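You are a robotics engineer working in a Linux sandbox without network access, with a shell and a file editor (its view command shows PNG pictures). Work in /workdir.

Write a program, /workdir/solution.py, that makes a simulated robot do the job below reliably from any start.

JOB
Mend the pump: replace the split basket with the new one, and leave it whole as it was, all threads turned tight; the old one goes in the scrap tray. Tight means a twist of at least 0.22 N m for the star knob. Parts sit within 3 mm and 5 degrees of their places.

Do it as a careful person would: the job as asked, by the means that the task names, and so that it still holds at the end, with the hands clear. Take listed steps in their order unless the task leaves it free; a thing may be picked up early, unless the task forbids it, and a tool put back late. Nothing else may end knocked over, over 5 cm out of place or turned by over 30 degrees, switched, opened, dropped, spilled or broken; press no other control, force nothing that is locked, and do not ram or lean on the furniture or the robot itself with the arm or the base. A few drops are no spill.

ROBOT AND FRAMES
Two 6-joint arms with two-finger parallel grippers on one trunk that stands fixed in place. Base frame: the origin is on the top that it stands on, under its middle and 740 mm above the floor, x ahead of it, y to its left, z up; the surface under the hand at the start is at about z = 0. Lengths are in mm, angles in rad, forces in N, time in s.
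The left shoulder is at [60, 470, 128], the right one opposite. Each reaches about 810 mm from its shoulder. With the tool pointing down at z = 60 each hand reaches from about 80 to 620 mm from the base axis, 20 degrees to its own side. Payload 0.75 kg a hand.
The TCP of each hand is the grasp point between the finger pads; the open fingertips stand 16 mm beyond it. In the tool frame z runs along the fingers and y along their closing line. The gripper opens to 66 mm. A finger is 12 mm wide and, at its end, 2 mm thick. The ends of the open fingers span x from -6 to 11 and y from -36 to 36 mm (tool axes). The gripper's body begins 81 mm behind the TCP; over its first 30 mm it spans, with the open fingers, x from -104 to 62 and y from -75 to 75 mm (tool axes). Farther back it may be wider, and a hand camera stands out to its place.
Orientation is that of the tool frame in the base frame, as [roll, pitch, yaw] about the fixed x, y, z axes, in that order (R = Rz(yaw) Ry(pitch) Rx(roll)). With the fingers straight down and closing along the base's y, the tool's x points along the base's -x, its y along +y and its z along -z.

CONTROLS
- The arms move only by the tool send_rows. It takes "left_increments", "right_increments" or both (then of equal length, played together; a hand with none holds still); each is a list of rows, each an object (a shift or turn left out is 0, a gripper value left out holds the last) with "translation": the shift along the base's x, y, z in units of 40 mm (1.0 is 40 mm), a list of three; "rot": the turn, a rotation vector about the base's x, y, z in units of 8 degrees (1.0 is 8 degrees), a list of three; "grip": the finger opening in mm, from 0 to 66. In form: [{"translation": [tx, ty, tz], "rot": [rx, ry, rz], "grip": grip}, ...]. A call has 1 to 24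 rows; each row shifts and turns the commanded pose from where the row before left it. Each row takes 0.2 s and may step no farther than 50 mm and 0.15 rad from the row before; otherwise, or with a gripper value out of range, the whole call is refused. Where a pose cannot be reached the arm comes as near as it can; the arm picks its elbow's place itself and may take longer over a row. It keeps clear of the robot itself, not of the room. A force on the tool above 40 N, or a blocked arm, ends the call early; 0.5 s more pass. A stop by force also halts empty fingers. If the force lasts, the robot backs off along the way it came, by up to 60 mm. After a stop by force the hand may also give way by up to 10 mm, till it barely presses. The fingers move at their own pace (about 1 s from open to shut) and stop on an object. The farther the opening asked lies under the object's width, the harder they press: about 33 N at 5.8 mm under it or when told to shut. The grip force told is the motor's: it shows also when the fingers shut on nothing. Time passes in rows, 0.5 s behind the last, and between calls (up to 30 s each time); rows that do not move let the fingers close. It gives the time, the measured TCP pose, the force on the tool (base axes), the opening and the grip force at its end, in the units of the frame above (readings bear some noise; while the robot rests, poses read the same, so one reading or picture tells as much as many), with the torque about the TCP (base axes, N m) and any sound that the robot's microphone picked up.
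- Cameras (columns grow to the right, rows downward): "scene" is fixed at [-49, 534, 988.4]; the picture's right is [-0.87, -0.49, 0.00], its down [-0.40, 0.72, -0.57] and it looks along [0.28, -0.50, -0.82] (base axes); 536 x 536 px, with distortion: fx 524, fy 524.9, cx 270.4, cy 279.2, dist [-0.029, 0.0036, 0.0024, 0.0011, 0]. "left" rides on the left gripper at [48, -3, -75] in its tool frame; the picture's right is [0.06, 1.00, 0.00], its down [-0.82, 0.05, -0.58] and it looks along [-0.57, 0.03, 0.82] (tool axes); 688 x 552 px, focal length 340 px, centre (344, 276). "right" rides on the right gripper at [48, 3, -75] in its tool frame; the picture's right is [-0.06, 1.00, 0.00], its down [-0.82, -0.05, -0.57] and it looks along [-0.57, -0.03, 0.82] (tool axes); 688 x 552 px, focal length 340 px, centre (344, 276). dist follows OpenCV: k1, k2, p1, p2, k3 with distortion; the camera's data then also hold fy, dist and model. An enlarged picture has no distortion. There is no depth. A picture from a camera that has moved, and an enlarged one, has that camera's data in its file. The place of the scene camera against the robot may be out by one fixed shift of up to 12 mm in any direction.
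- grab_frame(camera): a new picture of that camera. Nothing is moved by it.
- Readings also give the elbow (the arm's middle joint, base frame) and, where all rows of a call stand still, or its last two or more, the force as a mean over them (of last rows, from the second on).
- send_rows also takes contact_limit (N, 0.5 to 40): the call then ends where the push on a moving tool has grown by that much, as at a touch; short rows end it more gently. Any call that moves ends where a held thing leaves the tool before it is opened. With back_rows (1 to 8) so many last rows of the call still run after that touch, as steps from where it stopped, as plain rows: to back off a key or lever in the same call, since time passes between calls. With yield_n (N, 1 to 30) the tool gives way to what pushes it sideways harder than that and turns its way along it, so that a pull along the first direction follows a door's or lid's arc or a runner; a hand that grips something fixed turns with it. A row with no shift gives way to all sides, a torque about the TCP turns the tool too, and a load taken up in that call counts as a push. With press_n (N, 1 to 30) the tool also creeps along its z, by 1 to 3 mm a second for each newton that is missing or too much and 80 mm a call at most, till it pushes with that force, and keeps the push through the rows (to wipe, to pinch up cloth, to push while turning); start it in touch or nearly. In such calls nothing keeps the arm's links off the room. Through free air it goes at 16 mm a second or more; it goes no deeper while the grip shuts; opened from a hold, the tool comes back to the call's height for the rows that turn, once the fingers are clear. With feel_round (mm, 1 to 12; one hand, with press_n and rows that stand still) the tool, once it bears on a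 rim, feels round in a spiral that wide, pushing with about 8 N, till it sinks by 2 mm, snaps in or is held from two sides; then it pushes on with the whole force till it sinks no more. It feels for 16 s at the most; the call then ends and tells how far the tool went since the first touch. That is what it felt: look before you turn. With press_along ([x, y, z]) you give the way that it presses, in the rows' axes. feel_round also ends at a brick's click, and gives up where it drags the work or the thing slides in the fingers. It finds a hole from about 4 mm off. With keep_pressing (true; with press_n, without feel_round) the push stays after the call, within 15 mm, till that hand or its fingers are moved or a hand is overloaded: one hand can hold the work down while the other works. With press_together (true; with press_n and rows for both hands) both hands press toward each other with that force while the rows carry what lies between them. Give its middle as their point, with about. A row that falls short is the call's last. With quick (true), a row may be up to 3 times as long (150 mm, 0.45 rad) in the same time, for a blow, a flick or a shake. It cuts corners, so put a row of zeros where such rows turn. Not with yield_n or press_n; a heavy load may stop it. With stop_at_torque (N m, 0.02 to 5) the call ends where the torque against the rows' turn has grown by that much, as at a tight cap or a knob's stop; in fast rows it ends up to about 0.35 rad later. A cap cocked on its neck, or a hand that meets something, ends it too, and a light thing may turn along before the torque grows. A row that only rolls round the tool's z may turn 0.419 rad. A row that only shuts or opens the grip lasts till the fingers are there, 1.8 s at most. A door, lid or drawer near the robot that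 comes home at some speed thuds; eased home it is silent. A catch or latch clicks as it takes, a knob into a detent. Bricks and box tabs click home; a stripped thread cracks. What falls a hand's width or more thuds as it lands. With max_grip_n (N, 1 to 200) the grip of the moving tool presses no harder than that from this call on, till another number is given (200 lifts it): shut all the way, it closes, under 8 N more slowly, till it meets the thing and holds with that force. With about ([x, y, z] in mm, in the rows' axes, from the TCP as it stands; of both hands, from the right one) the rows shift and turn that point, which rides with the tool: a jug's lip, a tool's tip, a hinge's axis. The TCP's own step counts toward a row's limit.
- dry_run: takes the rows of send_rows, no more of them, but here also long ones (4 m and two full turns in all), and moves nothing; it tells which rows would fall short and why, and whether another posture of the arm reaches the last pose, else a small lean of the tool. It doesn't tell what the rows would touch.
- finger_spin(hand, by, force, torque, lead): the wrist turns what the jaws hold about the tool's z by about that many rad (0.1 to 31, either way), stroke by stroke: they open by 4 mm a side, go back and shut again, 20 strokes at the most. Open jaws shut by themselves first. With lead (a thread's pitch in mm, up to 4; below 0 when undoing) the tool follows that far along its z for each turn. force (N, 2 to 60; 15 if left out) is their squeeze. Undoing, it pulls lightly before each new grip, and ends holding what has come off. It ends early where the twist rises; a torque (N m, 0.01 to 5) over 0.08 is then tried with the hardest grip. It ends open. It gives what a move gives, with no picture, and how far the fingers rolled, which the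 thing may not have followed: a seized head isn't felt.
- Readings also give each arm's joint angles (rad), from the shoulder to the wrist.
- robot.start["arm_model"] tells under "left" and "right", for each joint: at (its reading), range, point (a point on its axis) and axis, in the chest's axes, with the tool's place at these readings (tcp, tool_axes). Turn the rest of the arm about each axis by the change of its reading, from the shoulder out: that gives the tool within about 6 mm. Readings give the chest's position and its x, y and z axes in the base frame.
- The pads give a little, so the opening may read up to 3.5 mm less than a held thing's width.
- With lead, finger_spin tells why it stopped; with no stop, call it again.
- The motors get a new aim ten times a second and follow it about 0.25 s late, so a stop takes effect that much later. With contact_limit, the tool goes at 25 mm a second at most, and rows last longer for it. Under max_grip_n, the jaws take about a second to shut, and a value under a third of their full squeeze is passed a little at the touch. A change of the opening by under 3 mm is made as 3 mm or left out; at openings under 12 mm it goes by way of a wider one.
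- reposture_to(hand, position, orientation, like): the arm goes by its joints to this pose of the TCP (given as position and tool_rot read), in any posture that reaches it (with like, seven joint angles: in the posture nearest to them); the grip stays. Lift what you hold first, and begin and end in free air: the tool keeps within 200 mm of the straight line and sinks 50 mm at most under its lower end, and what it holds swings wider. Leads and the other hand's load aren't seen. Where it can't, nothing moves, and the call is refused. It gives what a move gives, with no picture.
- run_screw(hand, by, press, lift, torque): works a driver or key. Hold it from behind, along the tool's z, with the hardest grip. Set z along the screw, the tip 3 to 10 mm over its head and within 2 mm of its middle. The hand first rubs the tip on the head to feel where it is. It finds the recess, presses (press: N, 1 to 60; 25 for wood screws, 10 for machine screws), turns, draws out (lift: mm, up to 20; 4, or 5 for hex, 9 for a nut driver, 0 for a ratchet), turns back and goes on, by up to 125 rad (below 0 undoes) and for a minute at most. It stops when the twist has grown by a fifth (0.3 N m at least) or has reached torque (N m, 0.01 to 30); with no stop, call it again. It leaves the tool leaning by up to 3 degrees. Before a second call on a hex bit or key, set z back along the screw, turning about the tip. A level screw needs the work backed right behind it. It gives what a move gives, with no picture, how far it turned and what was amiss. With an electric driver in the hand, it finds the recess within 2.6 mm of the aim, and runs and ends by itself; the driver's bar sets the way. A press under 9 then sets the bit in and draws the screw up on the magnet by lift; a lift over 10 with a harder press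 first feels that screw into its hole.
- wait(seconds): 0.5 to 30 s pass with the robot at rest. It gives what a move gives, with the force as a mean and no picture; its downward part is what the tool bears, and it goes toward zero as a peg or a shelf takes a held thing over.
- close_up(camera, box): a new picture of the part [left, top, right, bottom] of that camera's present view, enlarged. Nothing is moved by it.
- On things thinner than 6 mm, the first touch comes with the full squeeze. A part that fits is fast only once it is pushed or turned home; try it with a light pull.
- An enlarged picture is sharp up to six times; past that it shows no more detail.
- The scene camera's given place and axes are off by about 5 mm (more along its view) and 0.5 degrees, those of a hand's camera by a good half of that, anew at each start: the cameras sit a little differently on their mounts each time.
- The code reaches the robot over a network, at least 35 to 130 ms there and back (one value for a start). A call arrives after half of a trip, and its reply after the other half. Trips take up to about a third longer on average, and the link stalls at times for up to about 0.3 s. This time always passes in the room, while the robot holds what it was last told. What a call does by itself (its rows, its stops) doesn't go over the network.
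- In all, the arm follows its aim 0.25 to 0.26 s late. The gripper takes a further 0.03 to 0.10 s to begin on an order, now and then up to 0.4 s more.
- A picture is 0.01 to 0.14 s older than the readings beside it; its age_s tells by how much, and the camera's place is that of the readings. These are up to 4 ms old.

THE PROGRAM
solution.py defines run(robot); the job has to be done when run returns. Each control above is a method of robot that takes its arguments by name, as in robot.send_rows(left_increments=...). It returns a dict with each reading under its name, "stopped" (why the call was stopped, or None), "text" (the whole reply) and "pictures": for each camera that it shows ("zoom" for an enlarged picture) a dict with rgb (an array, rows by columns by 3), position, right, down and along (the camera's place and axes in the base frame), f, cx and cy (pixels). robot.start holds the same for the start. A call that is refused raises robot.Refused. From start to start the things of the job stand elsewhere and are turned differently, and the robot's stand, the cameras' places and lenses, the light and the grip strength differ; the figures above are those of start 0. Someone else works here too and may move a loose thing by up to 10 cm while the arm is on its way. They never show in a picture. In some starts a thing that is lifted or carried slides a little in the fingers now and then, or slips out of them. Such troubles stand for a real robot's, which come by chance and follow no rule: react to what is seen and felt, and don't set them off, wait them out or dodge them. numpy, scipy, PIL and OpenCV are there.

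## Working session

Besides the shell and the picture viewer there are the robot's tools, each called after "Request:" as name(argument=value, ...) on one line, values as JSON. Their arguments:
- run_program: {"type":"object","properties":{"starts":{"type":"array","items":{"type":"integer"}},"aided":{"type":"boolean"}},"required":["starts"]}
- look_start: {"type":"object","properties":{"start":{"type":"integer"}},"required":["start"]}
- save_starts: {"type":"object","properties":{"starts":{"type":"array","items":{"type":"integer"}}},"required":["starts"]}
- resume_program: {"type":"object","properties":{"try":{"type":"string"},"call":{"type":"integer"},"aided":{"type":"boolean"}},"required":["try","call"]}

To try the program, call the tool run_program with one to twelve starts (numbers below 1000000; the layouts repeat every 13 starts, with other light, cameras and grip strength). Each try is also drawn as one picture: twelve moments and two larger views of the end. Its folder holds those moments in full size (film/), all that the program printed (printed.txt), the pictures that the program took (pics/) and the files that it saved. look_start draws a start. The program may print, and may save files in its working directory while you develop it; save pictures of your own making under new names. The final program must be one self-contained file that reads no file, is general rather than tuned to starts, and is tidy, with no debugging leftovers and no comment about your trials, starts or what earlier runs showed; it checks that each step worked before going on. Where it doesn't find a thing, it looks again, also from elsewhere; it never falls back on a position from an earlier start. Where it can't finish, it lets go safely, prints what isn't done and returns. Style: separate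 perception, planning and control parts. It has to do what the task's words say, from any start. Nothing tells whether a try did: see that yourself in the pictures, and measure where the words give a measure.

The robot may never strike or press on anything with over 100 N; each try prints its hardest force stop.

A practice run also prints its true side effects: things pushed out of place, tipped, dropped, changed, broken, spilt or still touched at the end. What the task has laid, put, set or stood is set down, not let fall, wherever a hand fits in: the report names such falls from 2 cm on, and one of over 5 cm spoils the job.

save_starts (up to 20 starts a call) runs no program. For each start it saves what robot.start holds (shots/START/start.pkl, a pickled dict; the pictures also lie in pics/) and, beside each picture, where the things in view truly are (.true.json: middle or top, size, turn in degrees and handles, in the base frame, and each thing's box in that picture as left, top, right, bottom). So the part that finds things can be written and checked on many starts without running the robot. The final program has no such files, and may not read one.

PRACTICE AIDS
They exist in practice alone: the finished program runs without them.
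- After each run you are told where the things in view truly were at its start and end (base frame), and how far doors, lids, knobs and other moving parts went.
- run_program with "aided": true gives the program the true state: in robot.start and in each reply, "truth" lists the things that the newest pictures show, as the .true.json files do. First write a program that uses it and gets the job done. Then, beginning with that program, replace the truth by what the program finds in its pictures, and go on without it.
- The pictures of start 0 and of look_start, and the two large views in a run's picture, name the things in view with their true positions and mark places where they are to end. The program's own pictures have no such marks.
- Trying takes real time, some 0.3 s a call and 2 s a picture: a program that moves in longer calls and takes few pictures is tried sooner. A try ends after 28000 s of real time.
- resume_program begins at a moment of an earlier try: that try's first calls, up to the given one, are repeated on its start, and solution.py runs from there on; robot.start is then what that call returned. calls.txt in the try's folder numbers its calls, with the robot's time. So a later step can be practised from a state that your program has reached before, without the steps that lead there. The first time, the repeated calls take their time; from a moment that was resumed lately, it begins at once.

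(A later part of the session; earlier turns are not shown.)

Request:
run_program(starts=[255,256,257,258,259,260,261,262,263,264,265,266], aided=false)

```text
start 255: the program ran to its end; ended at 1894 s after 734 calls; force stops 0; side effects: none; picture: runs/047_start255/film.png
truly, at the start (base frame, mm): pool pump middle [261.0, -70.0, 117.0], turned -90.0 degrees; new basket middle [76.0, -212.0, 64.0], turned 17.0 degrees; strainer lid middle [261.0, 3.0, 184.0], turned -90.0 degrees; clamp bar middle [261.0, 3.0, 216.0], turned 0.0 degrees; star knob middle [177.0, 3.0, 237.0], turned -90.0 degrees; star knob middle [345.0, 3.0, 237.0], turned -90.0 degrees; split basket middle [261.0, 3.0, 117.0], turned -90.0 degrees; scrap tray top [250.0, 235.0, 4.0], turned -90.0 degrees; leaflet middle [463.0, 339.0, 133.0], turned -87.0 degrees; garden sliding door middle [417.0, 813.0, 394.0], slid to 1250.0 (shut 0.0, open 1250.0); scrap tray middle [250.0, 235.0, 18.0], turned -90.0 degrees
truly, at the end (base frame, mm): pool pump middle [260.0, -70.0, 117.0], turned -90.0 degrees; new basket middle [260.0, 3.0, 117.0], turned 89.0 degrees; strainer lid middle [259.0, 2.0, 184.0], turned -90.0 degrees; clamp bar middle [259.0, 2.0, 216.0], turned 0.0 degrees; star knob middle [176.0, 3.0, 237.0], turned -93.0 degrees; star knob middle [344.0, 2.0, 237.0], turned -81.0 degrees; split basket middle [236.0, 232.0, 68.0], turned -53.0 degrees; leaflet middle [463.0, 339.0, 133.0], turned -87.0 degrees; garden sliding door middle [417.0, 813.0, 394.0], slid to 1250.0 (shut 0.0, open 1250.0); scrap tray middle [250.0, 235.0, 18.0], turned -90.0 degrees
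truly, parts that move: garden sliding door slides from 0 (shut) to 1250 (open) mm: 1250 at the start, 1250 to 1250 on the way, 1250 at the end

start 256: the program ran to its end; ended at 1060 s after 531 calls; force stops 0; side effects: none; picture: runs/047_start256/film.png
truly, at the start (base frame, mm): pool pump middle [186.0, 13.0, 117.0], turned -88.0 degrees; new basket middle [383.0, -212.0, 64.0], turned -4.0 degrees; strainer lid middle [184.0, 86.0, 184.0], turned -88.0 degrees; clamp bar middle [184.0, 86.0, 216.0], turned 2.0 degrees; star knob middle [100.0, 83.0, 237.0], turned -88.0 degrees; star knob middle [268.0, 88.0, 237.0], turned -88.0 degrees; split basket middle [184.0, 86.0, 117.0], turned -88.0 degrees; scrap tray top [400.0, 285.0, 4.0], turned -90.0 degrees; scrap tray middle [400.0, 285.0, 18.0], turned -90.0 degrees
truly, at the end (base frame, mm): pool pump middle [186.0, 13.0, 117.0], turned -89.0 degrees; new basket middle [185.0, 86.0, 117.0], turned -83.0 degrees; strainer lid middle [184.0, 86.0, 184.0], turned -93.0 degrees; clamp bar middle [184.0, 86.0, 216.0], turned 1.0 degrees; star knob middle [100.0, 84.0, 237.0], turned -72.0 degrees; star knob middle [268.0, 88.0, 237.0], turned -88.0 degrees; split basket middle [388.0, 285.0, 68.0], turned -89.0 degrees; scrap tray middle [400.0, 285.0, 18.0], turned -90.0 degrees
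truly, parts that move: garden sliding door slides from 0 (shut) to 1250 (open) mm: 1250 at the start, 1250 to 1250 on the way, 1250 at the end

start 257: the program ran to its end; ended at 1357 s after 614 calls; force stops 0; side effects: none; picture: runs/047_start257/film.png
truly, at the start (base frame, mm): pool pump middle [237.0, -148.0, 117.0], turned -63.0 degrees; new basket middle [296.0, -483.0, 64.0], turned -90.0 degrees; strainer lid middle [204.0, -83.0, 184.0], turned -63.0 degrees; clamp bar middle [204.0, -83.0, 216.0], turned 27.0 degrees; star knob middle [129.0, -121.0, 237.0], turned -63.0 degrees; star knob middle [280.0, -46.0, 237.0], turned -63.0 degrees; split basket middle [204.0, -83.0, 117.0], turned -63.0 degrees; scrap tray top [400.0, 185.0, 4.0], turned -90.0 degrees; garden sliding door middle [567.0, 763.0, 394.0], slid to 1250.0 (shut 0.0, open 1250.0); scrap tray middle [400.0, 185.0, 18.0], turned -90.0 degrees; leaflet middle [624.0, 262.0, 133.0], turned -86.0 degrees
truly, at the end (base frame, mm): pool pump middle [237.0, -149.0, 117.0], turned -63.0 degrees; new basket middle [204.0, -83.0, 117.0], turned -64.0 degrees; strainer lid middle [204.0, -83.0, 184.0], turned -63.0 degrees; clamp bar middle [203.0, -83.0, 216.0], turned 27.0 degrees; star knob middle [129.0, -121.0, 237.0], turned -51.0 degrees; star knob middle [279.0, -46.0, 237.0], turned -59.0 degrees; split basket middle [401.0, 186.0, 68.0], turned -41.0 degrees; scrap tray top [400.0, 185.0, 4.0], turned -90.0 degrees; garden sliding door middle [567.0, 763.0, 394.0], slid to 1250.0 (shut 0.0, open 1250.0); scrap tray middle [400.0, 185.0, 18.0], turned -90.0 degrees
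truly, parts that move: garden sliding door slides from 0 (shut) to 1250 (open) mm: 1250 at the start, 1250 to 1250 on the way, 1250 at the end
While bringing the new basket to the seat: the new basket is not where it was.

start 258: the program ran to its end; ended at 1206 s after 582 calls; force stops 0; side effects: none; picture: runs/047_start258/film.png
truly, at the start (base frame, mm): pool pump middle [250.0, 153.0, 117.0], turned 135.0 degrees; new basket middle [-44.0, 135.0, 64.0], turned -27.0 degrees; strainer lid middle [302.0, 102.0, 184.0], turned 135.0 degrees; clamp bar middle [302.0, 102.0, 216.0], turned -135.0 degrees; star knob middle [361.0, 161.0, 237.0], turned 135.0 degrees; star knob middle [243.0, 42.0, 237.0], turned 135.0 degrees; split basket middle [302.0, 102.0, 117.0], turned 135.0 degrees; scrap tray top [0.0, -185.0, 4.0], turned 90.0 degrees
truly, at the end (base frame, mm): pool pump middle [249.0, 153.0, 117.0], turned 137.0 degrees; new basket middle [303.0, 102.0, 117.0], turned -42.0 degrees; strainer lid middle [303.0, 103.0, 184.0], turned 134.0 degrees; clamp bar middle [302.0, 102.0, 216.0], turned -133.0 degrees; star knob middle [360.0, 165.0, 237.0], turned 153.0 degrees; star knob middle [246.0, 41.0, 237.0], turned 161.0 degrees; split basket middle [-4.0, -185.0, 68.0], turned 43.0 degrees; scrap tray top [0.0, -185.0, 4.0], turned 90.0 degrees
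While bringing the new basket to the seat: the new basket is not where it was.

start 259: the program ran to its end; ended at 1134 s after 560 calls; force stops 0; side effects: none; picture: runs/047_start259/film.png
truly, at the start (base frame, mm): pool pump middle [179.0, 60.0, 117.0], turned -83.0 degrees; new basket middle [376.0, -27.0, 64.0], turned 12.0 degrees; strainer lid middle [170.0, 132.0, 184.0], turned -83.0 degrees; clamp bar middle [170.0, 132.0, 216.0], turned 7.0 degrees; star knob middle [87.0, 122.0, 237.0], turned -83.0 degrees; star knob middle [253.0, 142.0, 237.0], turned -83.0 degrees; split basket middle [170.0, 132.0, 117.0], turned -83.0 degrees; scrap tray top [400.0, 285.0, 4.0], turned -90.0 degrees; scrap tray middle [400.0, 285.0, 18.0], turned -90.0 degrees
truly, at the end (base frame, mm): pool pump middle [179.0, 60.0, 117.0], turned -83.0 degrees; new basket middle [171.0, 132.0, 117.0], turned -83.0 degrees; strainer lid middle [171.0, 132.0, 184.0], turned -78.0 degrees; clamp bar middle [170.0, 133.0, 216.0], turned 6.0 degrees; star knob middle [87.0, 122.0, 237.0], turned -62.0 degrees; star knob middle [254.0, 142.0, 237.0], turned -73.0 degrees; split basket middle [387.0, 286.0, 68.0], turned -89.0 degrees; scrap tray middle [400.0, 285.0, 18.0], turned -90.0 degrees; leaflet middle [650.0, 365.0, 133.0], turned -85.0 degrees
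truly, parts that move: garden sliding door slides from 0 (shut) to 1250 (open) mm: 1250 at the start, 1250 to 1250 on the way, 1250 at the end
While bringing the new basket to the seat: the new basket is not where it was.

start 260: the program ran to its end; ended at 1587 s after 657 calls; force stops 0; side effects: none; picture: runs/047_start260/film.png
truly, at the start (base frame, mm): pool pump middle [240.0, -79.0, 117.0], turned -102.0 degrees; new basket middle [305.0, -381.0, 64.0], turned -6.0 degrees; strainer lid middle [255.0, -8.0, 184.0], turned -102.0 degrees; clamp bar middle [255.0, -8.0, 216.0], turned -12.0 degrees; star knob middle [173.0, 10.0, 237.0], turned -102.0 degrees; star knob middle [337.0, -25.0, 237.0], turned -102.0 degrees; split basket middle [255.0, -8.0, 117.0], turned -102.0 degrees; scrap tray top [300.0, 235.0, 4.0], turned -90.0 degrees; garden sliding door middle [467.0, 813.0, 394.0], slid to 1250.0 (shut 0.0, open 1250.0); scrap tray middle [300.0, 235.0, 18.0], turned -90.0 degrees; leaflet middle [529.0, 191.0, 133.0], turned -92.0 degrees
truly, at the end (base frame, mm): pool pump middle [240.0, -79.0, 117.0], turned -102.0 degrees; new basket middle [257.0, -7.0, 117.0], turned 78.0 degrees; strainer lid middle [255.0, -7.0, 184.0], turned -102.0 degrees; clamp bar middle [255.0, -7.0, 216.0], turned -12.0 degrees; star knob middle [174.0, 10.0, 237.0], turned -86.0 degrees; star knob middle [338.0, -26.0, 237.0], turned -135.0 degrees; split basket middle [303.0, 233.0, 68.0], turned -44.0 degrees; garden sliding door middle [467.0, 813.0, 394.0], slid to 1250.0 (shut 0.0, open 1250.0); scrap tray middle [300.0, 235.0, 18.0], turned -90.0 degrees; leaflet middle [529.0, 191.0, 133.0], turned -92.0 degrees
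truly, parts that move: garden sliding door slides from 0 (shut) to 1250 (open) mm: 1250 at the start, 1250 to 1250 on the way, 1250 at the end

start 261: the program ran to its end; ended at 1035 s after 555 calls; force stops 0; side effects: none; picture: runs/047_start261/film.png
truly, at the start (base frame, mm): pool pump middle [179.0, 27.0, 117.0], turned -92.0 degrees; new basket middle [367.0, -331.0, 64.0], turned -114.0 degrees; strainer lid middle [183.0, 100.0, 184.0], turned -92.0 degrees; clamp bar middle [183.0, 100.0, 216.0], turned -2.0 degrees; star knob middle [99.0, 103.0, 237.0], turned -92.0 degrees; star knob middle [266.0, 96.0, 237.0], turned -92.0 degrees; split basket middle [183.0, 100.0, 117.0], turned -92.0 degrees; scrap tray top [420.0, -12.0, 4.0], turned 120.0 degrees
truly, at the end (base frame, mm): pool pump middle [178.0, 27.0, 117.0], turned -93.0 degrees; new basket middle [182.0, 99.0, 117.0], turned -93.0 degrees; strainer lid middle [182.0, 99.0, 184.0], turned -93.0 degrees; clamp bar middle [181.0, 101.0, 216.0], turned -3.0 degrees; star knob middle [98.0, 104.0, 237.0], turned -63.0 degrees; star knob middle [266.0, 96.0, 237.0], turned -47.0 degrees; split basket middle [419.0, -20.0, 68.0], turned -54.0 degrees; scrap tray top [420.0, -12.0, 4.0], turned 120.0 degrees; garden sliding door middle [567.0, 763.0, 394.0], slid to 1250.0 (shut 0.0, open 1250.0)
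truly, parts that move: garden sliding door slides from 0 (shut) to 1250 (open) mm: 1250 at the start, 1250 to 1250 on the way, 1250 at the end

start 262: the program ran to its end; ended at 1881 s after 740 calls; force stops 0; side effects: none; picture: runs/047_start262/film.png
truly, at the start (base frame, mm): pool pump middle [328.0, -125.0, 117.0], turned -146.0 degrees; new basket middle [263.0, -365.0, 64.0], turned 88.0 degrees; strainer lid middle [388.0, -84.0, 184.0], turned -146.0 degrees; clamp bar middle [388.0, -84.0, 216.0], turned -56.0 degrees; star knob middle [341.0, -14.0, 237.0], turned -146.0 degrees; star knob middle [436.0, -153.0, 237.0], turned -146.0 degrees; split basket middle [388.0, -84.0, 117.0], turned -146.0 degrees; scrap tray top [400.0, 185.0, 4.0], turned -90.0 degrees; garden sliding door middle [567.0, 763.0, 394.0], slid to 1250.0 (shut 0.0, open 1250.0); leaflet middle [612.0, 310.0, 133.0], turned -92.0 degrees; scrap tray middle [400.0, 185.0, 18.0], turned -90.0 degrees
truly, at the end (base frame, mm): pool pump middle [328.0, -126.0, 117.0], turned -146.0 degrees; new basket middle [390.0, -85.0, 117.0], turned 34.0 degrees; strainer lid middle [389.0, -84.0, 184.0], turned -145.0 degrees; clamp bar middle [388.0, -85.0, 216.0], turned -56.0 degrees; star knob middle [341.0, -15.0, 237.0], turned -139.0 degrees; star knob middle [436.0, -154.0, 237.0], turned 137.0 degrees; split basket middle [391.0, 186.0, 68.0], turned -131.0 degrees; scrap tray top [400.0, 185.0, 4.0], turned -90.0 degrees; garden sliding door middle [567.0, 763.0, 394.0], slid to 1250.0 (shut 0.0, open 1250.0); leaflet middle [612.0, 310.0, 133.0], turned -92.0 degrees
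truly, parts that move: garden sliding door slides from 0 (shut) to 1250 (open) mm: 1250 at the start, 1250 to 1250 on the way, 1250 at the end

start 263: the program ran to its end; ended at 1369 s after 624 calls; force stops 0; side effects: none; picture: runs/047_start263/film.png
truly, at the start (base frame, mm): pool pump middle [199.0, -110.0, 117.0], turned -98.0 degrees; new basket middle [459.0, -138.0, 64.0], turned 78.0 degrees; strainer lid middle [209.0, -38.0, 184.0], turned -98.0 degrees; clamp bar middle [209.0, -38.0, 216.0], turned -8.0 degrees; star knob middle [126.0, -27.0, 237.0], turned -98.0 degrees; star knob middle [292.0, -49.0, 237.0], turned -98.0 degrees; split basket middle [209.0, -38.0, 117.0], turned -98.0 degrees; scrap tray top [431.0, 130.0, 4.0], turned 73.0 degrees; leaflet middle [644.0, 360.0, 133.0], turned -91.0 degrees
truly, at the end (base frame, mm): pool pump middle [197.0, -112.0, 117.0], turned -96.0 degrees; new basket middle [205.0, -40.0, 117.0], turned 84.0 degrees; strainer lid middle [206.0, -38.0, 184.0], turned -96.0 degrees; clamp bar middle [205.0, -39.0, 216.0], turned -7.0 degrees; star knob middle [121.0, -30.0, 237.0], turned -92.0 degrees; star knob middle [288.0, -48.0, 237.0], turned -98.0 degrees; split basket middle [434.0, 130.0, 68.0], turned -43.0 degrees; scrap tray top [431.0, 130.0, 4.0], turned 73.0 degrees; leaflet middle [644.0, 360.0, 133.0], turned -91.0 degrees

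start 264: the program ran to its end; ended at 1440 s after 607 calls; force stops 0; side effects: none; picture: runs/047_start264/film.png
truly, at the start (base frame, mm): pool pump middle [236.0, -118.0, 117.0], turned -82.0 degrees; new basket middle [341.0, -390.0, 64.0], turned -94.0 degrees; strainer lid middle [226.0, -46.0, 184.0], turned -82.0 degrees; clamp bar middle [226.0, -46.0, 216.0], turned 8.0 degrees; star knob middle [143.0, -57.0, 237.0], turned -82.0 degrees; star knob middle [310.0, -35.0, 237.0], turned -82.0 degrees; split basket middle [226.0, -46.0, 117.0], turned -82.0 degrees; scrap tray top [400.0, 185.0, 4.0], turned -90.0 degrees; garden sliding door middle [567.0, 763.0, 394.0], slid to 1250.0 (shut 0.0, open 1250.0); leaflet middle [617.0, 316.0, 133.0], turned -88.0 degrees; scrap tray middle [400.0, 185.0, 18.0], turned -90.0 degrees
truly, at the end (base frame, mm): pool pump middle [235.0, -118.0, 117.0], turned -82.0 degrees; new basket middle [224.0, -45.0, 117.0], turned 115.0 degrees; strainer lid middle [224.0, -46.0, 184.0], turned -82.0 degrees; clamp bar middle [224.0, -45.0, 216.0], turned 8.0 degrees; star knob middle [142.0, -58.0, 237.0], turned -56.0 degrees; star knob middle [308.0, -34.0, 237.0], turned -108.0 degrees; split basket middle [403.0, 186.0, 68.0], turned -40.0 degrees; scrap tray top [400.0, 185.0, 4.0], turned -90.0 degrees; garden sliding door middle [567.0, 763.0, 394.0], slid to 1250.0 (shut 0.0, open 1250.0); leaflet middle [617.0, 316.0, 133.0], turned -88.0 degrees
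truly, parts that move: garden sliding door slides from 0 (shut) to 1250 (open) mm: 1250 at the start, 1250 to 1250 on the way, 1250 at the end

start 265: the program ran to its end; ended at 1403 s after 615 calls; force stops 0; side effects: none; picture: runs/047_start265/film.png
truly, at the start (base frame, mm): pool pump middle [191.0, -97.0, 117.0], turned -85.0 degrees; new basket middle [431.0, -334.0, 64.0], turned -77.0 degrees; strainer lid middle [184.0, -24.0, 184.0], turned -85.0 degrees; clamp bar middle [184.0, -24.0, 216.0], turned 5.0 degrees; star knob middle [101.0, -32.0, 237.0], turned -85.0 degrees; star knob middle [268.0, -16.0, 237.0], turned -85.0 degrees; split basket middle [184.0, -24.0, 117.0], turned -85.0 degrees; scrap tray top [400.0, 185.0, 4.0], turned -90.0 degrees; garden sliding door middle [567.0, 763.0, 394.0], slid to 1250.0 (shut 0.0, open 1250.0); scrap tray middle [400.0, 185.0, 18.0], turned -90.0 degrees
truly, at the end (base frame, mm): pool pump middle [190.0, -97.0, 117.0], turned -84.0 degrees; new basket middle [184.0, -24.0, 117.0], turned 97.0 degrees; strainer lid middle [183.0, -26.0, 184.0], turned -85.0 degrees; clamp bar middle [183.0, -25.0, 216.0], turned 5.0 degrees; star knob middle [100.0, -33.0, 237.0], turned -70.0 degrees; star knob middle [267.0, -17.0, 237.0], turned -76.0 degrees; split basket middle [401.0, 185.0, 68.0], turned -40.0 degrees; scrap tray top [400.0, 185.0, 4.0], turned -90.0 degrees; garden sliding door middle [567.0, 763.0, 394.0], slid to 1250.0 (shut 0.0, open 1250.0)
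truly, parts that move: garden sliding door slides from 0 (shut) to 1250 (open) mm: 1250 at the start, 1250 to 1250 on the way, 1250 at the end

start 266: the program ran to its end; ended at 1557 s after 623 calls; force stops 0; side effects: none; picture: runs/047_start266/film.png
truly, at the start (base frame, mm): pool pump middle [272.0, -103.0, 117.0], turned -85.0 degrees; new basket middle [339.0, -468.0, 64.0], turned -84.0 degrees; strainer lid middle [265.0, -30.0, 184.0], turned -85.0 degrees; clamp bar middle [265.0, -30.0, 216.0], turned 5.0 degrees; star knob middle [182.0, -38.0, 237.0], turned -85.0 degrees; star knob middle [349.0, -22.0, 237.0], turned -85.0 degrees; split basket middle [265.0, -30.0, 117.0], turned -85.0 degrees; scrap tray top [400.0, 185.0, 4.0], turned -90.0 degrees; garden sliding door middle [567.0, 763.0, 394.0], slid to 1250.0 (shut 0.0, open 1250.0); scrap tray middle [400.0, 185.0, 18.0], turned -90.0 degrees
truly, at the end (base frame, mm): pool pump middle [272.0, -103.0, 117.0], turned -84.0 degrees; new basket middle [265.0, -30.0, 117.0], turned 95.0 degrees; strainer lid middle [265.0, -30.0, 184.0], turned -85.0 degrees; clamp bar middle [264.0, -30.0, 216.0], turned 5.0 degrees; star knob middle [181.0, -39.0, 237.0], turned 60.0 degrees; star knob middle [349.0, -22.0, 237.0], turned -99.0 degrees; split basket middle [399.0, 182.0, 68.0], turned -39.0 degrees; garden sliding door middle [567.0, 763.0, 394.0], slid to 1250.0 (shut 0.0, open 1250.0)
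truly, parts that move: garden sliding door slides from 0 (shut) to 1250 (open) mm: 1250 at the start, 1250 to 1250 on the way, 1250 at the end
While bringing the new basket to the seat: the new basket is not where it was.
```

```bash
cd /workdir && ls src dev && wc -l src/*.py && ls runs/047_start264 && cat runs/047_start264/printed.txt
```

```text
dev:
berths.py
bundle.py
byaw.py
byaw2.py
byaw3.py
cmpmap.py
dbg.py
drops.py
dv.py
ed.py
env.py
fv.py
go.py
inject.py
kin.py
ld.py
lg.py
mc.py
old
plansim.py
pm.py
ps2.py
ps3.py
ps4.py
ps5.py
pull.py
r1.py
raw.py
rec1.py
rec2.py
remap.py
sc.py
st1.py
sum.py
sysid.py
t1.py
t2.py
t2.sh
tmap.py
umap.py
x.py
xlib.py

src:
a_geom.py
b_shape.py
c_parts.py
d_view.py
e_hand.py
e_scan.py
f_error.py
f_world.py
g_kin.py
h_plan.py
k_arm.py
m_hand.py
n_scout.py
z_main.py
   113 src/a_geom.py
   144 src/b_shape.py
   125 src/c_parts.py
   228 src/d_view.py
    37 src/e_hand.py
   227 src/e_scan.py
    54 src/f_error.py
    87 src/f_world.py
    95 src/g_kin.py
   405 src/h_plan.py
   292 src/k_arm.py
   412 src/m_hand.py
   217 src/n_scout.py
   160 src/z_main.py
  2596 total
calls.txt
film
film.png
pics
printed.txt
solution.py
```

View /workdir/runs/047_start264/film.png

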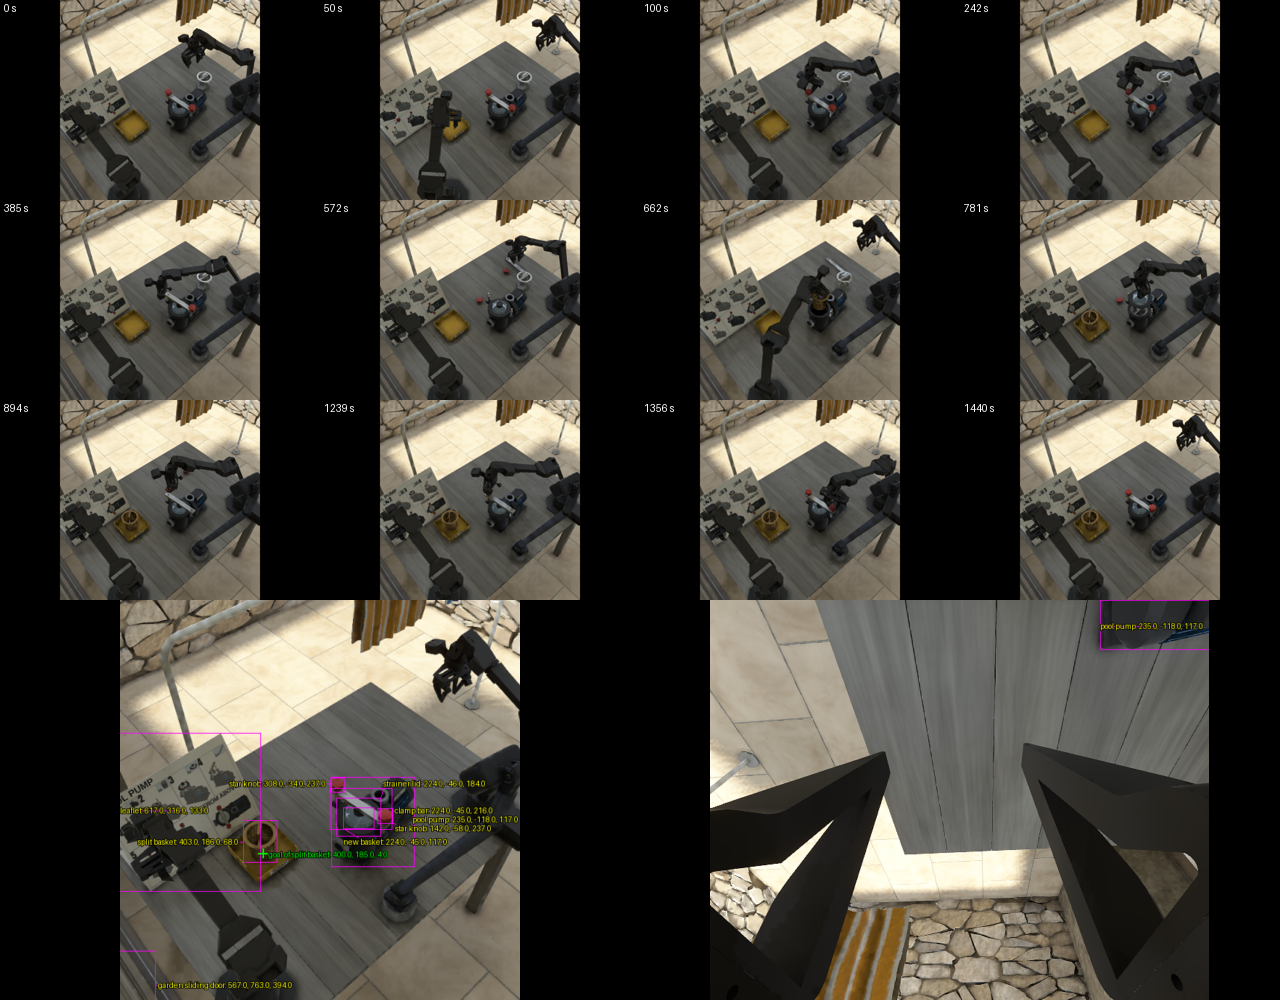

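```bash
cd /workdir && cat src/m_hand.py
```

```text
# =============================================================================
# Control: what one hand does with its camera and its fingers
# =============================================================================

NUDGED, SET_DOWN, MOVED, GUESSED = (1.5, 0.5), (4, 2), (12, 5), (25, 6)     # how far a thing may be off: mm, degrees
FIRM, STRONG, MEDIUM, LIGHT, FAINT = 200, 20, 12, 8, 2                      # grips, N
EMPTY = 0.8                                                                 # shut fingers that read less hold nothing
SNUG, TIGHT = 0.14, 0.42                                                    # twists on a knob, N m
PROBES = ((0, 0), (1, 0), (-1, 0), (0, 0), (2, 0), (-2, 0), (0, 1), (0, -1),    # where to feel for a fit, by its play
          (1, 1), (-1, -1), (1, -1), (-1, 1))


def fit_part(view, kind, frame, doubt, pivot, others=(), radius=15):
    """Fit a part whose pose is roughly known; a knob may be turned any way."""
    turns = (0, -20, 20) if kind is STAR_KNOB else (0,)
    return best_of([search_shape(view, kind.shape, frame @ upright(0, 0, 0, turn * DEG), doubt, pivot, others, radius)
                    for turn in turns])


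class Hand:
    def __init__(self, arm, world, planner):
        self.arm, self.side, self.world, self.planner = arm, arm.side, world, planner
        self.part = self.hold = None    # what is held, and its pose in the tool's frame

    # --- going ---

    def points(self):
        """Points on the hand and its load, in the tool's frame."""
        load = [] if self.part is None else [transform(self.hold, self.part.kind.shape.skin())]
        return np.vstack([hand_points(self.arm.opening)] + load)

    def way_to(self, goal):
        return self.planner.route(self.side, self.arm.tool, goal, self.points(), self.world.things() + NO_GO)

    def travel(self, goal):
        """Go to a pose, clear of everything."""
        route = self.way_to(goal)
        if not route:
            raise Mishap(f"the {self.side} hand has no clear way")
        self.arm.sweep(route)

    def rest(self, swing=0.0):
        goal = self.planner.rest_pose(self.side, swing)
        if length(difference(goal, self.arm.tool) * [1, 1, 1, 200, 200, 200]) > 45:
            self.travel(goal)

    def look_at(self, point, distance):
        for goal in self.planner.look_poses(self.side, point, distance):
            route = self.way_to(goal)
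            if route:
                self.arm.sweep(route)
                return self.view()
        raise Mishap(f"the {self.side} hand can't get a look")

    # --- seeing ---

    def view(self):
        """A new picture, from which the hold of a held part is corrected."""
        view = self.arm.view()
        if self.part is not None:
            self.see_hold(view)
        return view

    def see_hold(self, view):
        tool, kind = self.arm.tool, self.part.kind
        if self.arm.opening < EMPTY:
            raise Mishap(f"the {self.part.name} slipped out of the fingers")
        axes = np.kron(np.eye(2), (tool @ self.hold)[:3, :3] @ level_axes(inverse(self.hold)))
        doubt = axes @ spread(0.6 if kind is CLAMP_BAR else 2.5, 0.5, 3, 1, 4, 1) @ axes.T
        if kind is STAR_KNOB:
            doubt += spread(0, 0, 0, 2, 2, 12)
        fit = fit_part(view, kind, tool @ self.hold, doubt, transform(tool @ self.hold, UP * kind.handle), radius=30)
        if fit.is_good(0.5):
            self.hold = inverse(tool) @ fit.frame
        return fit.is_good(0.5)

    def in_the_way(self, part=None):
        """What may hide a loose part, or else the pump, as (shape, frame) pairs."""
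        things = self.world.loose() if part is None else self.world.things(part)
        held = [] if self.part is None else [(self.part.kind.shape, self.arm.tool @ self.hold)]
        return [(things, np.eye(4))] + held

    def see_pump(self, view, drifts=(NUDGED,), guess=None, but=None):
        """Correct the pump's place; tells whether the picture shows it."""
        for drift in drifts:
            frame = self.arm.locate(view, self.world.pump_shape(but), self.world.pump if guess is None else guess,
                                    drift, self.in_the_way())
            if frame is not None:
                self.world.pump = frame
                return True
        return False

    def see_loose(self, view, part, drift=MOVED, guess=None):
        """Correct the place of a part that is not on its seat; tells whether the picture shows it."""
        if guess is None and part.fallen:
            fit = fit_freely(view, part.kind, part.frame, self.in_the_way(part), 60)
            frame = fit.frame if fit.is_good(part.kind.support) else None
        else:
            frame, others = part.frame if guess is None else guess, self.in_the_way(part)
            if part.kind is STRAINER_BASKET and drift != SET_DOWN:
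                frame = frame @ handle_turn(view, self.arm.match(view, BASKET, frame, drift, others)[0].frame)
            frame = self.arm.locate(view, part.kind.shape, frame, drift, others, part.kind.support)
        if frame is not None:
            part.frame = frame
        return frame is not None

    def see_mount(self, view, part, doubt):
        """Correct where a part sits on the pump; tells whether the picture shows it."""
        frame = self.world.frame_of(part)
        others = [(self.world.pump_shape(part), self.world.pump)]
        fit = fit_part(view, part.kind, frame, doubt, transform(frame, UP * part.kind.handle), others)
        if not fit.is_good(0.55):
            return False
        height, part.mount = part.mount[2, 3], inverse(self.world.pump) @ fit.frame
        if part.kind is STAR_KNOB and abs(part.mount[2, 3] - height) < 2.5:
            part.mount[2, 3] = height   # the count of its turns tells this far better than a picture
        return True

    def see_closely(self, part):
        """Correct the place of a part that is under the hand."""
        view = self.view()
        if part.mount is None:
            seen = self.see_loose(view, part, SET_DOWN)
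        else:
            self.see_pump(view)
            seen = self.see_mount(view, part, spread(1.5, 1.5, 1, 0.3, 0.3, 12 if part.kind is STAR_KNOB else 1))
        if not seen:
            raise Mishap(f"the {part.name} is not where it was")

    # --- taking ---

    def reach(self, part, hold):
        """Put the open fingers round a part; gives the tool's axes there."""
        arm, world, kind = self.arm, self.world, part.kind
        before = world.frame_of(part)
        arm.grip(opening_for(part))
        self.travel(backed(before @ inverse(hold)))
        self.see_closely(part)
        frame = world.frame_of(part)
        shift = transform(frame, UP * kind.handle) - transform(before, UP * kind.handle)
        grasp = frame @ inverse(hold) if part.flat else shifted(before @ inverse(hold), shift)
        arm.settle(backed(grasp), 3.0, tries=2)
        for _ in range(2):
            arm.glide(grasp, 8)
            if arm.tool[2, 3] < grasp[2, 3] + 6:
                break
        else:
            raise Mishap(f"the fingers met something at the {part.name}")
        arm.settle(grasp, 1.0, pad_of(kind), tries=4)
        return grasp[:3, :3]

    def clasp(self, part, force):
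        """Shut the fingers on a part; gives the hold."""
        hold = inverse(self.arm.tool) @ self.world.frame_of(part)
        if not (EMPTY if part.fallen else part.kind.width - 4.5) <= self.arm.grip(0, force) <= part.width + 4.5:
            raise Mishap(f"the fingers missed the {part.name}")
        return hold if part.fallen else shifted(hold, (0, -transform(hold, UP * part.kind.handle)[1], 0))

    def adopt(self, part, hold):
        self.part, self.hold, self.arm.load = part, hold, part.kind.weight
        part.frame, part.mount, part.tight, part.cramped = None, None, False, False

    def lift(self, height, guarded):
        """Draw the held part straight up; where guarded, bit by bit, letting go if it is caught."""
        arm, name = self.arm, self.part.name
        start = arm.tool
        for rise in (7, 16, 28) if guarded else ():
            arm.glide(shifted(start, UP * rise), 5, free=False)
            if arm.tool[2, 3] < start[2, 3] + rise - 9:
                arm.glide(start, 5, free=False)
                self.let_go()
                raise Mishap(f"the {name} is caught")
        arm.glide(shifted(start, UP * height), 10)

    def take(self, part, hold):
        on_pump, raised = part.mount is not None, self.world.frame_of(part)[2, 3] > RIM_Z / 2
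        axes = self.reach(part, hold)
        if on_pump and part.kind is STAR_KNOB:
            Knobwork(self, part, axes).unscrew()
        else:
            self.adopt(part, self.clasp(part, FIRM))
            self.lift(lift_for(part, on_pump), on_pump or raised)
        self.view()

    def come_clear(self, part):
        """Get away from the work on a part after a mishap, with the part if it is still held."""
        arm = self.arm
        if self.part is not None and arm.grip(0, FIRM) < EMPTY:
            self.let_go()
        if self.part is None:
            arm.grip(OPEN)
            if arm.tool[2, 3] < 300:
                self.withdraw()
            return
        frame = arm.tool @ self.hold
        on_pump = length((frame - self.world.pump @ part.seat)[:2, 3]) < 40
        rise = (part.seat[2, 3] if on_pump else 0.0) + lift_for(part, on_pump) - frame[2, 3]
        if rise > 5:
            self.lift(rise, on_pump and rise > 28)
        self.view()

    # --- putting ---

    def over(self, frame, height):
        """The tool pose that holds the part so high over frame."""
        return shifted(frame, UP * height) @ inverse(self.hold)

    def height_over(self, frame):
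        return (self.arm.tool @ self.hold)[2, 3] - frame[2, 3]

    def lower(self, frame, beyond):
        """Lower the held part toward frame, and up to beyond mm past it, till it bears; gives its height over frame."""
        height = aim = self.height_over(frame)
        while aim > -beyond and height - aim < 4 + np.clip(height - 1, 0, 3):
            aim = min(aim, height + 2) - 3
            self.arm.glide(self.over(frame, aim), 4, free=False)
            height = self.height_over(frame)
        return height

    def let_go(self):
        """Open the fingers; gives where the part was."""
        frame, part = self.arm.tool @ self.hold, self.part
        self.arm.relax()
        self.arm.grip(min(OPEN, max(self.arm.opening + 16, opening_for(part))))
        self.part, self.hold, self.arm.load, part.trail = None, None, 0.0, frame[:3, 3]
        return frame

    def withdraw(self):
        self.arm.glide(backed(self.arm.tool))

    def hover(self, places, on_pump):
        """Carry the held part to over the first of the places to which there is a way; gives that one."""
        for frame in places[:12]:
            route = self.way_to(self.over(frame, lift_for(self.part, on_pump) + (0 if on_pump else frame[2, 3])))
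            if route:
                self.arm.sweep(route)
                return frame
        raise Mishap(f"the {self.side} hand can't get to a place for the {self.part.name}")

    def set_down(self, frame):
        """Stand the held part on the table or in the tray."""
        part = self.part
        self.view()
        self.arm.glide(self.over(frame, 12))
        if not -14 < self.lower(frame, 22) < 10:
            self.world.table.rule_out(frame[:3, 3])
            raise Mishap(f"the {part.name} finds no stand there")
        part.frame = levelled(self.let_go(), frame[2, 3])
        self.withdraw()

    def fit_on(self, frame):
        """Put the held part on the pump."""
        arm, world, part, kind = self.arm, self.world, self.part, self.part.kind
        mount = shifted(inverse(world.pump) @ frame, UP * THREAD * (kind is STAR_KNOB))
        self.see_pump(self.view(), (NUDGED, MOVED))
        for offset in PROBES:
            arm.settle(self.over(world.pump @ mount, self.height_over(world.pump @ mount)), 3.0, tries=1)
            arm.glide(self.over(world.pump @ mount, kind.entry + 5), 8)
            self.see_pump(self.view())
            frame = shifted(world.pump @ mount, level_axes(arm.tool)[:, :2] @ offset * 1.4 * kind.play)
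            arm.settle(self.over(frame, kind.entry + 3), 0.7 * kind.play, self.hold[:3, 3])
            if self.lower(frame, 8) < min(4.0, 0.6 * kind.entry):
                part.mount = mount
                if kind is not STAR_KNOB:
                    self.let_go()
                    return self.withdraw()
                if Knobwork(self, part, arm.tool[:3, :3]).takes_thread():
                    return self.screw_home(part, True)
        raise Mishap(f"the {part.name} does not go into its place")

    def screw_home(self, knob, on_thread):
        """Screw down a knob that is on its stud; if it turns out not to be on the thread, it is left in the hand."""
        holds = self.planner.holds(self.side, knob, self.world.frame_of(knob), True)
        if not holds:
            raise Mishap("the star knob is out of reach")
        work = Knobwork(self, knob, self.reach(knob, holds[0][1]))
        if on_thread or not work.comes_off():
            work.screw()
            self.withdraw()


class Knobwork:
    """A hand at a knob on its stud.  Its turn counts clockwise from above, from the tool axes of the grasp."""

    def __init__(self, hand, knob, axes):
        self.hand, self.arm, self.world, self.knob, self.axes = hand, hand.arm, hand.world, knob, axes
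        self.swing = hand.planner.swing(hand.side, self.world.frame_of(knob), axes)
        self.unseen = 0.0   # how far the knob has been turned since the last look at it

    @property
    def turn(self):
        return wrap(bearing(self.axes[:, 1]) - bearing(self.arm.tool[:3, 1]))

    def grasp(self, turn):
        return grasp_of(STAR_KNOB, self.world.frame_of(self.knob), turn_z(-turn) @ self.axes)

    def spin(self, turn, pace=0.41, press=0.0, **options):
        """Bring the hand round the knob's axis to a turn; tells whether a torque limit ended that."""
        if hangs_straight(self.axes):
            return self.arm.roll(turn - self.turn, pace, **options)
        return self.arm.orbit(self.world.frame_of(self.knob)[:3, 3], turn - self.turn, pace, press, **options)

    def look(self):
        """Correct the pump's place by the knob's."""
        knob, before = self.knob, self.knob.mount
        if not self.hand.see_mount(self.hand.view(), knob, spread(1.5, 1.5, 2, 0.1, 0.1, 12)):
            raise Mishap("the star knob is not where it was")
        shift = self.world.pump[:3, :3] @ (knob.mount - before)[:3, 3]
        self.world.pump = shifted(self.world.pump, shift * (1, 1, 0))
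        knob.mount = upright(*before[:2, 3], knob.mount[2, 3], yaw_of(knob.mount))
        self.unseen = 0.0

    def regrip(self, turn):
        """Let go and bring the open fingers round to a turn."""
        self.spin(turn, grip=opening_for(self.knob))
        if self.unseen > 1.5 * TURN:
            self.look()
        self.arm.settle(self.grasp(turn), 1.3, tries=3)
        self.arm.settle(self.grasp(turn), 3.0, tries=4)

    def stroke(self, turn, force, limit, pace=0.41, press=0.0):
        """Grip the knob and go to a turn, or till the twist has grown by limit; gives the angle and whether it has."""
        knob, before = self.knob, self.turn
        stiff = self.spin(turn, pace, press, grip=0, max_grip_n=force, stop_at_torque=limit)
        if abs(self.arm.opening - STAR_KNOB.width) > 4.5:
            raise Mishap("the fingers missed the star knob")
        angle = self.turn - before
        height = np.clip(knob.mount[2, 3] - angle * PITCH / TURN, KNOB_Z, KNOB_Z + THREAD)
        knob.mount = levelled(knob.mount @ upright(0, 0, 0, -angle), height)
        centred = length((self.arm.tool - self.grasp(self.turn))[:2, 3]) < 3
        self.unseen += abs(angle) if centred else math.inf
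        return abs(angle), stiff

    def comes_off(self):
        """Draw the knob up with a grip too faint to lift the pump; tells whether it is still in the fingers then."""
        hand, arm, knob = self.hand, self.arm, self.knob
        start, hold = arm.tool, hand.clasp(knob, FAINT)
        with suppress(Mishap):
            for rise in (27, 33):
                goal = hand.planner.raised(hand.side, start, rise)
                arm.glide(shifted(start, UP * rise) if goal is None else goal, 5, free=False)
                if not 14 < arm.tool[2, 3] - start[2, 3] < 23 or arm.opening < STAR_KNOB.width - 3:
                    break
        if arm.opening > STAR_KNOB.width - 3:
            if arm.tool[2, 3] > start[2, 3] + 21:
                hand.adopt(knob, hold)
                arm.grip(0, FIRM)
                return True
            arm.glide(start, 5, free=False)
        arm.grip(opening_for(self.knob))
        self.unseen = math.inf
        return False

    def takes_thread(self):
        """Start the held knob, pressed on its stud, on the thread; where it doesn't take, it ends held over it."""
        self.hand.part = None
        self.stroke(0.6, FIRM, TIGHT, 0.2, 2.0)
        self.arm.relax()
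        return not self.comes_off()

    def unscrew(self):
        """Turn the knob off its stud, so that it comes free in the middle of the final stroke; ends holding it."""
        final = min(self.swing, 1.6)
        left = (KNOB_Z + THREAD - self.knob.mount[2, 3]) / PITCH * TURN + final / 2
        if left < 1.5 * TURN and self.comes_off():
            return
        turned = 0.0
        while turned < 2.5 * THREAD / PITCH * TURN:
            start, last = min(left, self.swing), left < max(self.swing, final + 0.1)
            self.regrip(start)
            angle, stiff = self.stroke(0.0 if last else max(-self.swing, start - left + final),
                                       *((STRONG, 2.0) if turned < 2 else (LIGHT, TIGHT)))
            turned, left = turned + max(angle, 0.5), left - angle
            if last or stiff:
                if self.comes_off():
                    return
                left = max(left, final)
        raise Mishap("the star knob does not come off")

    def screw(self):
        """Turn the knob down its thread and tighten it."""
        turned = 0.0
        while turned < 1.6 * THREAD / PITCH * TURN:
            self.regrip(-self.swing)
            left = (self.knob.mount[2, 3] - KNOB_Z) / PITCH * TURN
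            force, pace = (LIGHT, 0.41) if left > 2 * self.swing + 0.5 else (MEDIUM, 0.11)
            angle, stiff = self.stroke(self.swing, force, SNUG, pace, 0.0 if turned else 2.0)
            turned += max(angle, 0.5)
            if (stiff or self.arm.twist > SNUG) and self.tighten():
                self.knob.mount, self.knob.tight = levelled(self.knob.mount, KNOB_Z), True
                return
        raise Mishap("the star knob does not go tight")

    def tighten(self):
        """Turn the knob slowly, grip by grip, till it stands the due twist; gives up if it still runs freely."""
        arm = self.arm
        self.unseen = math.inf
        for _ in range(6):
            self.regrip(0.0)
            arm.grip(0, FIRM)
            twists = [0.0]
            while len(twists) <= 10 and twists[-1] < TIGHT:
                arm.roll(0.03)
                twists.append(arm.twist)
            if len(twists) <= 7:
                arm.grip(opening_for(self.knob))
                return True
            if max(twists[-3:]) < SNUG:
                break
        return False
```

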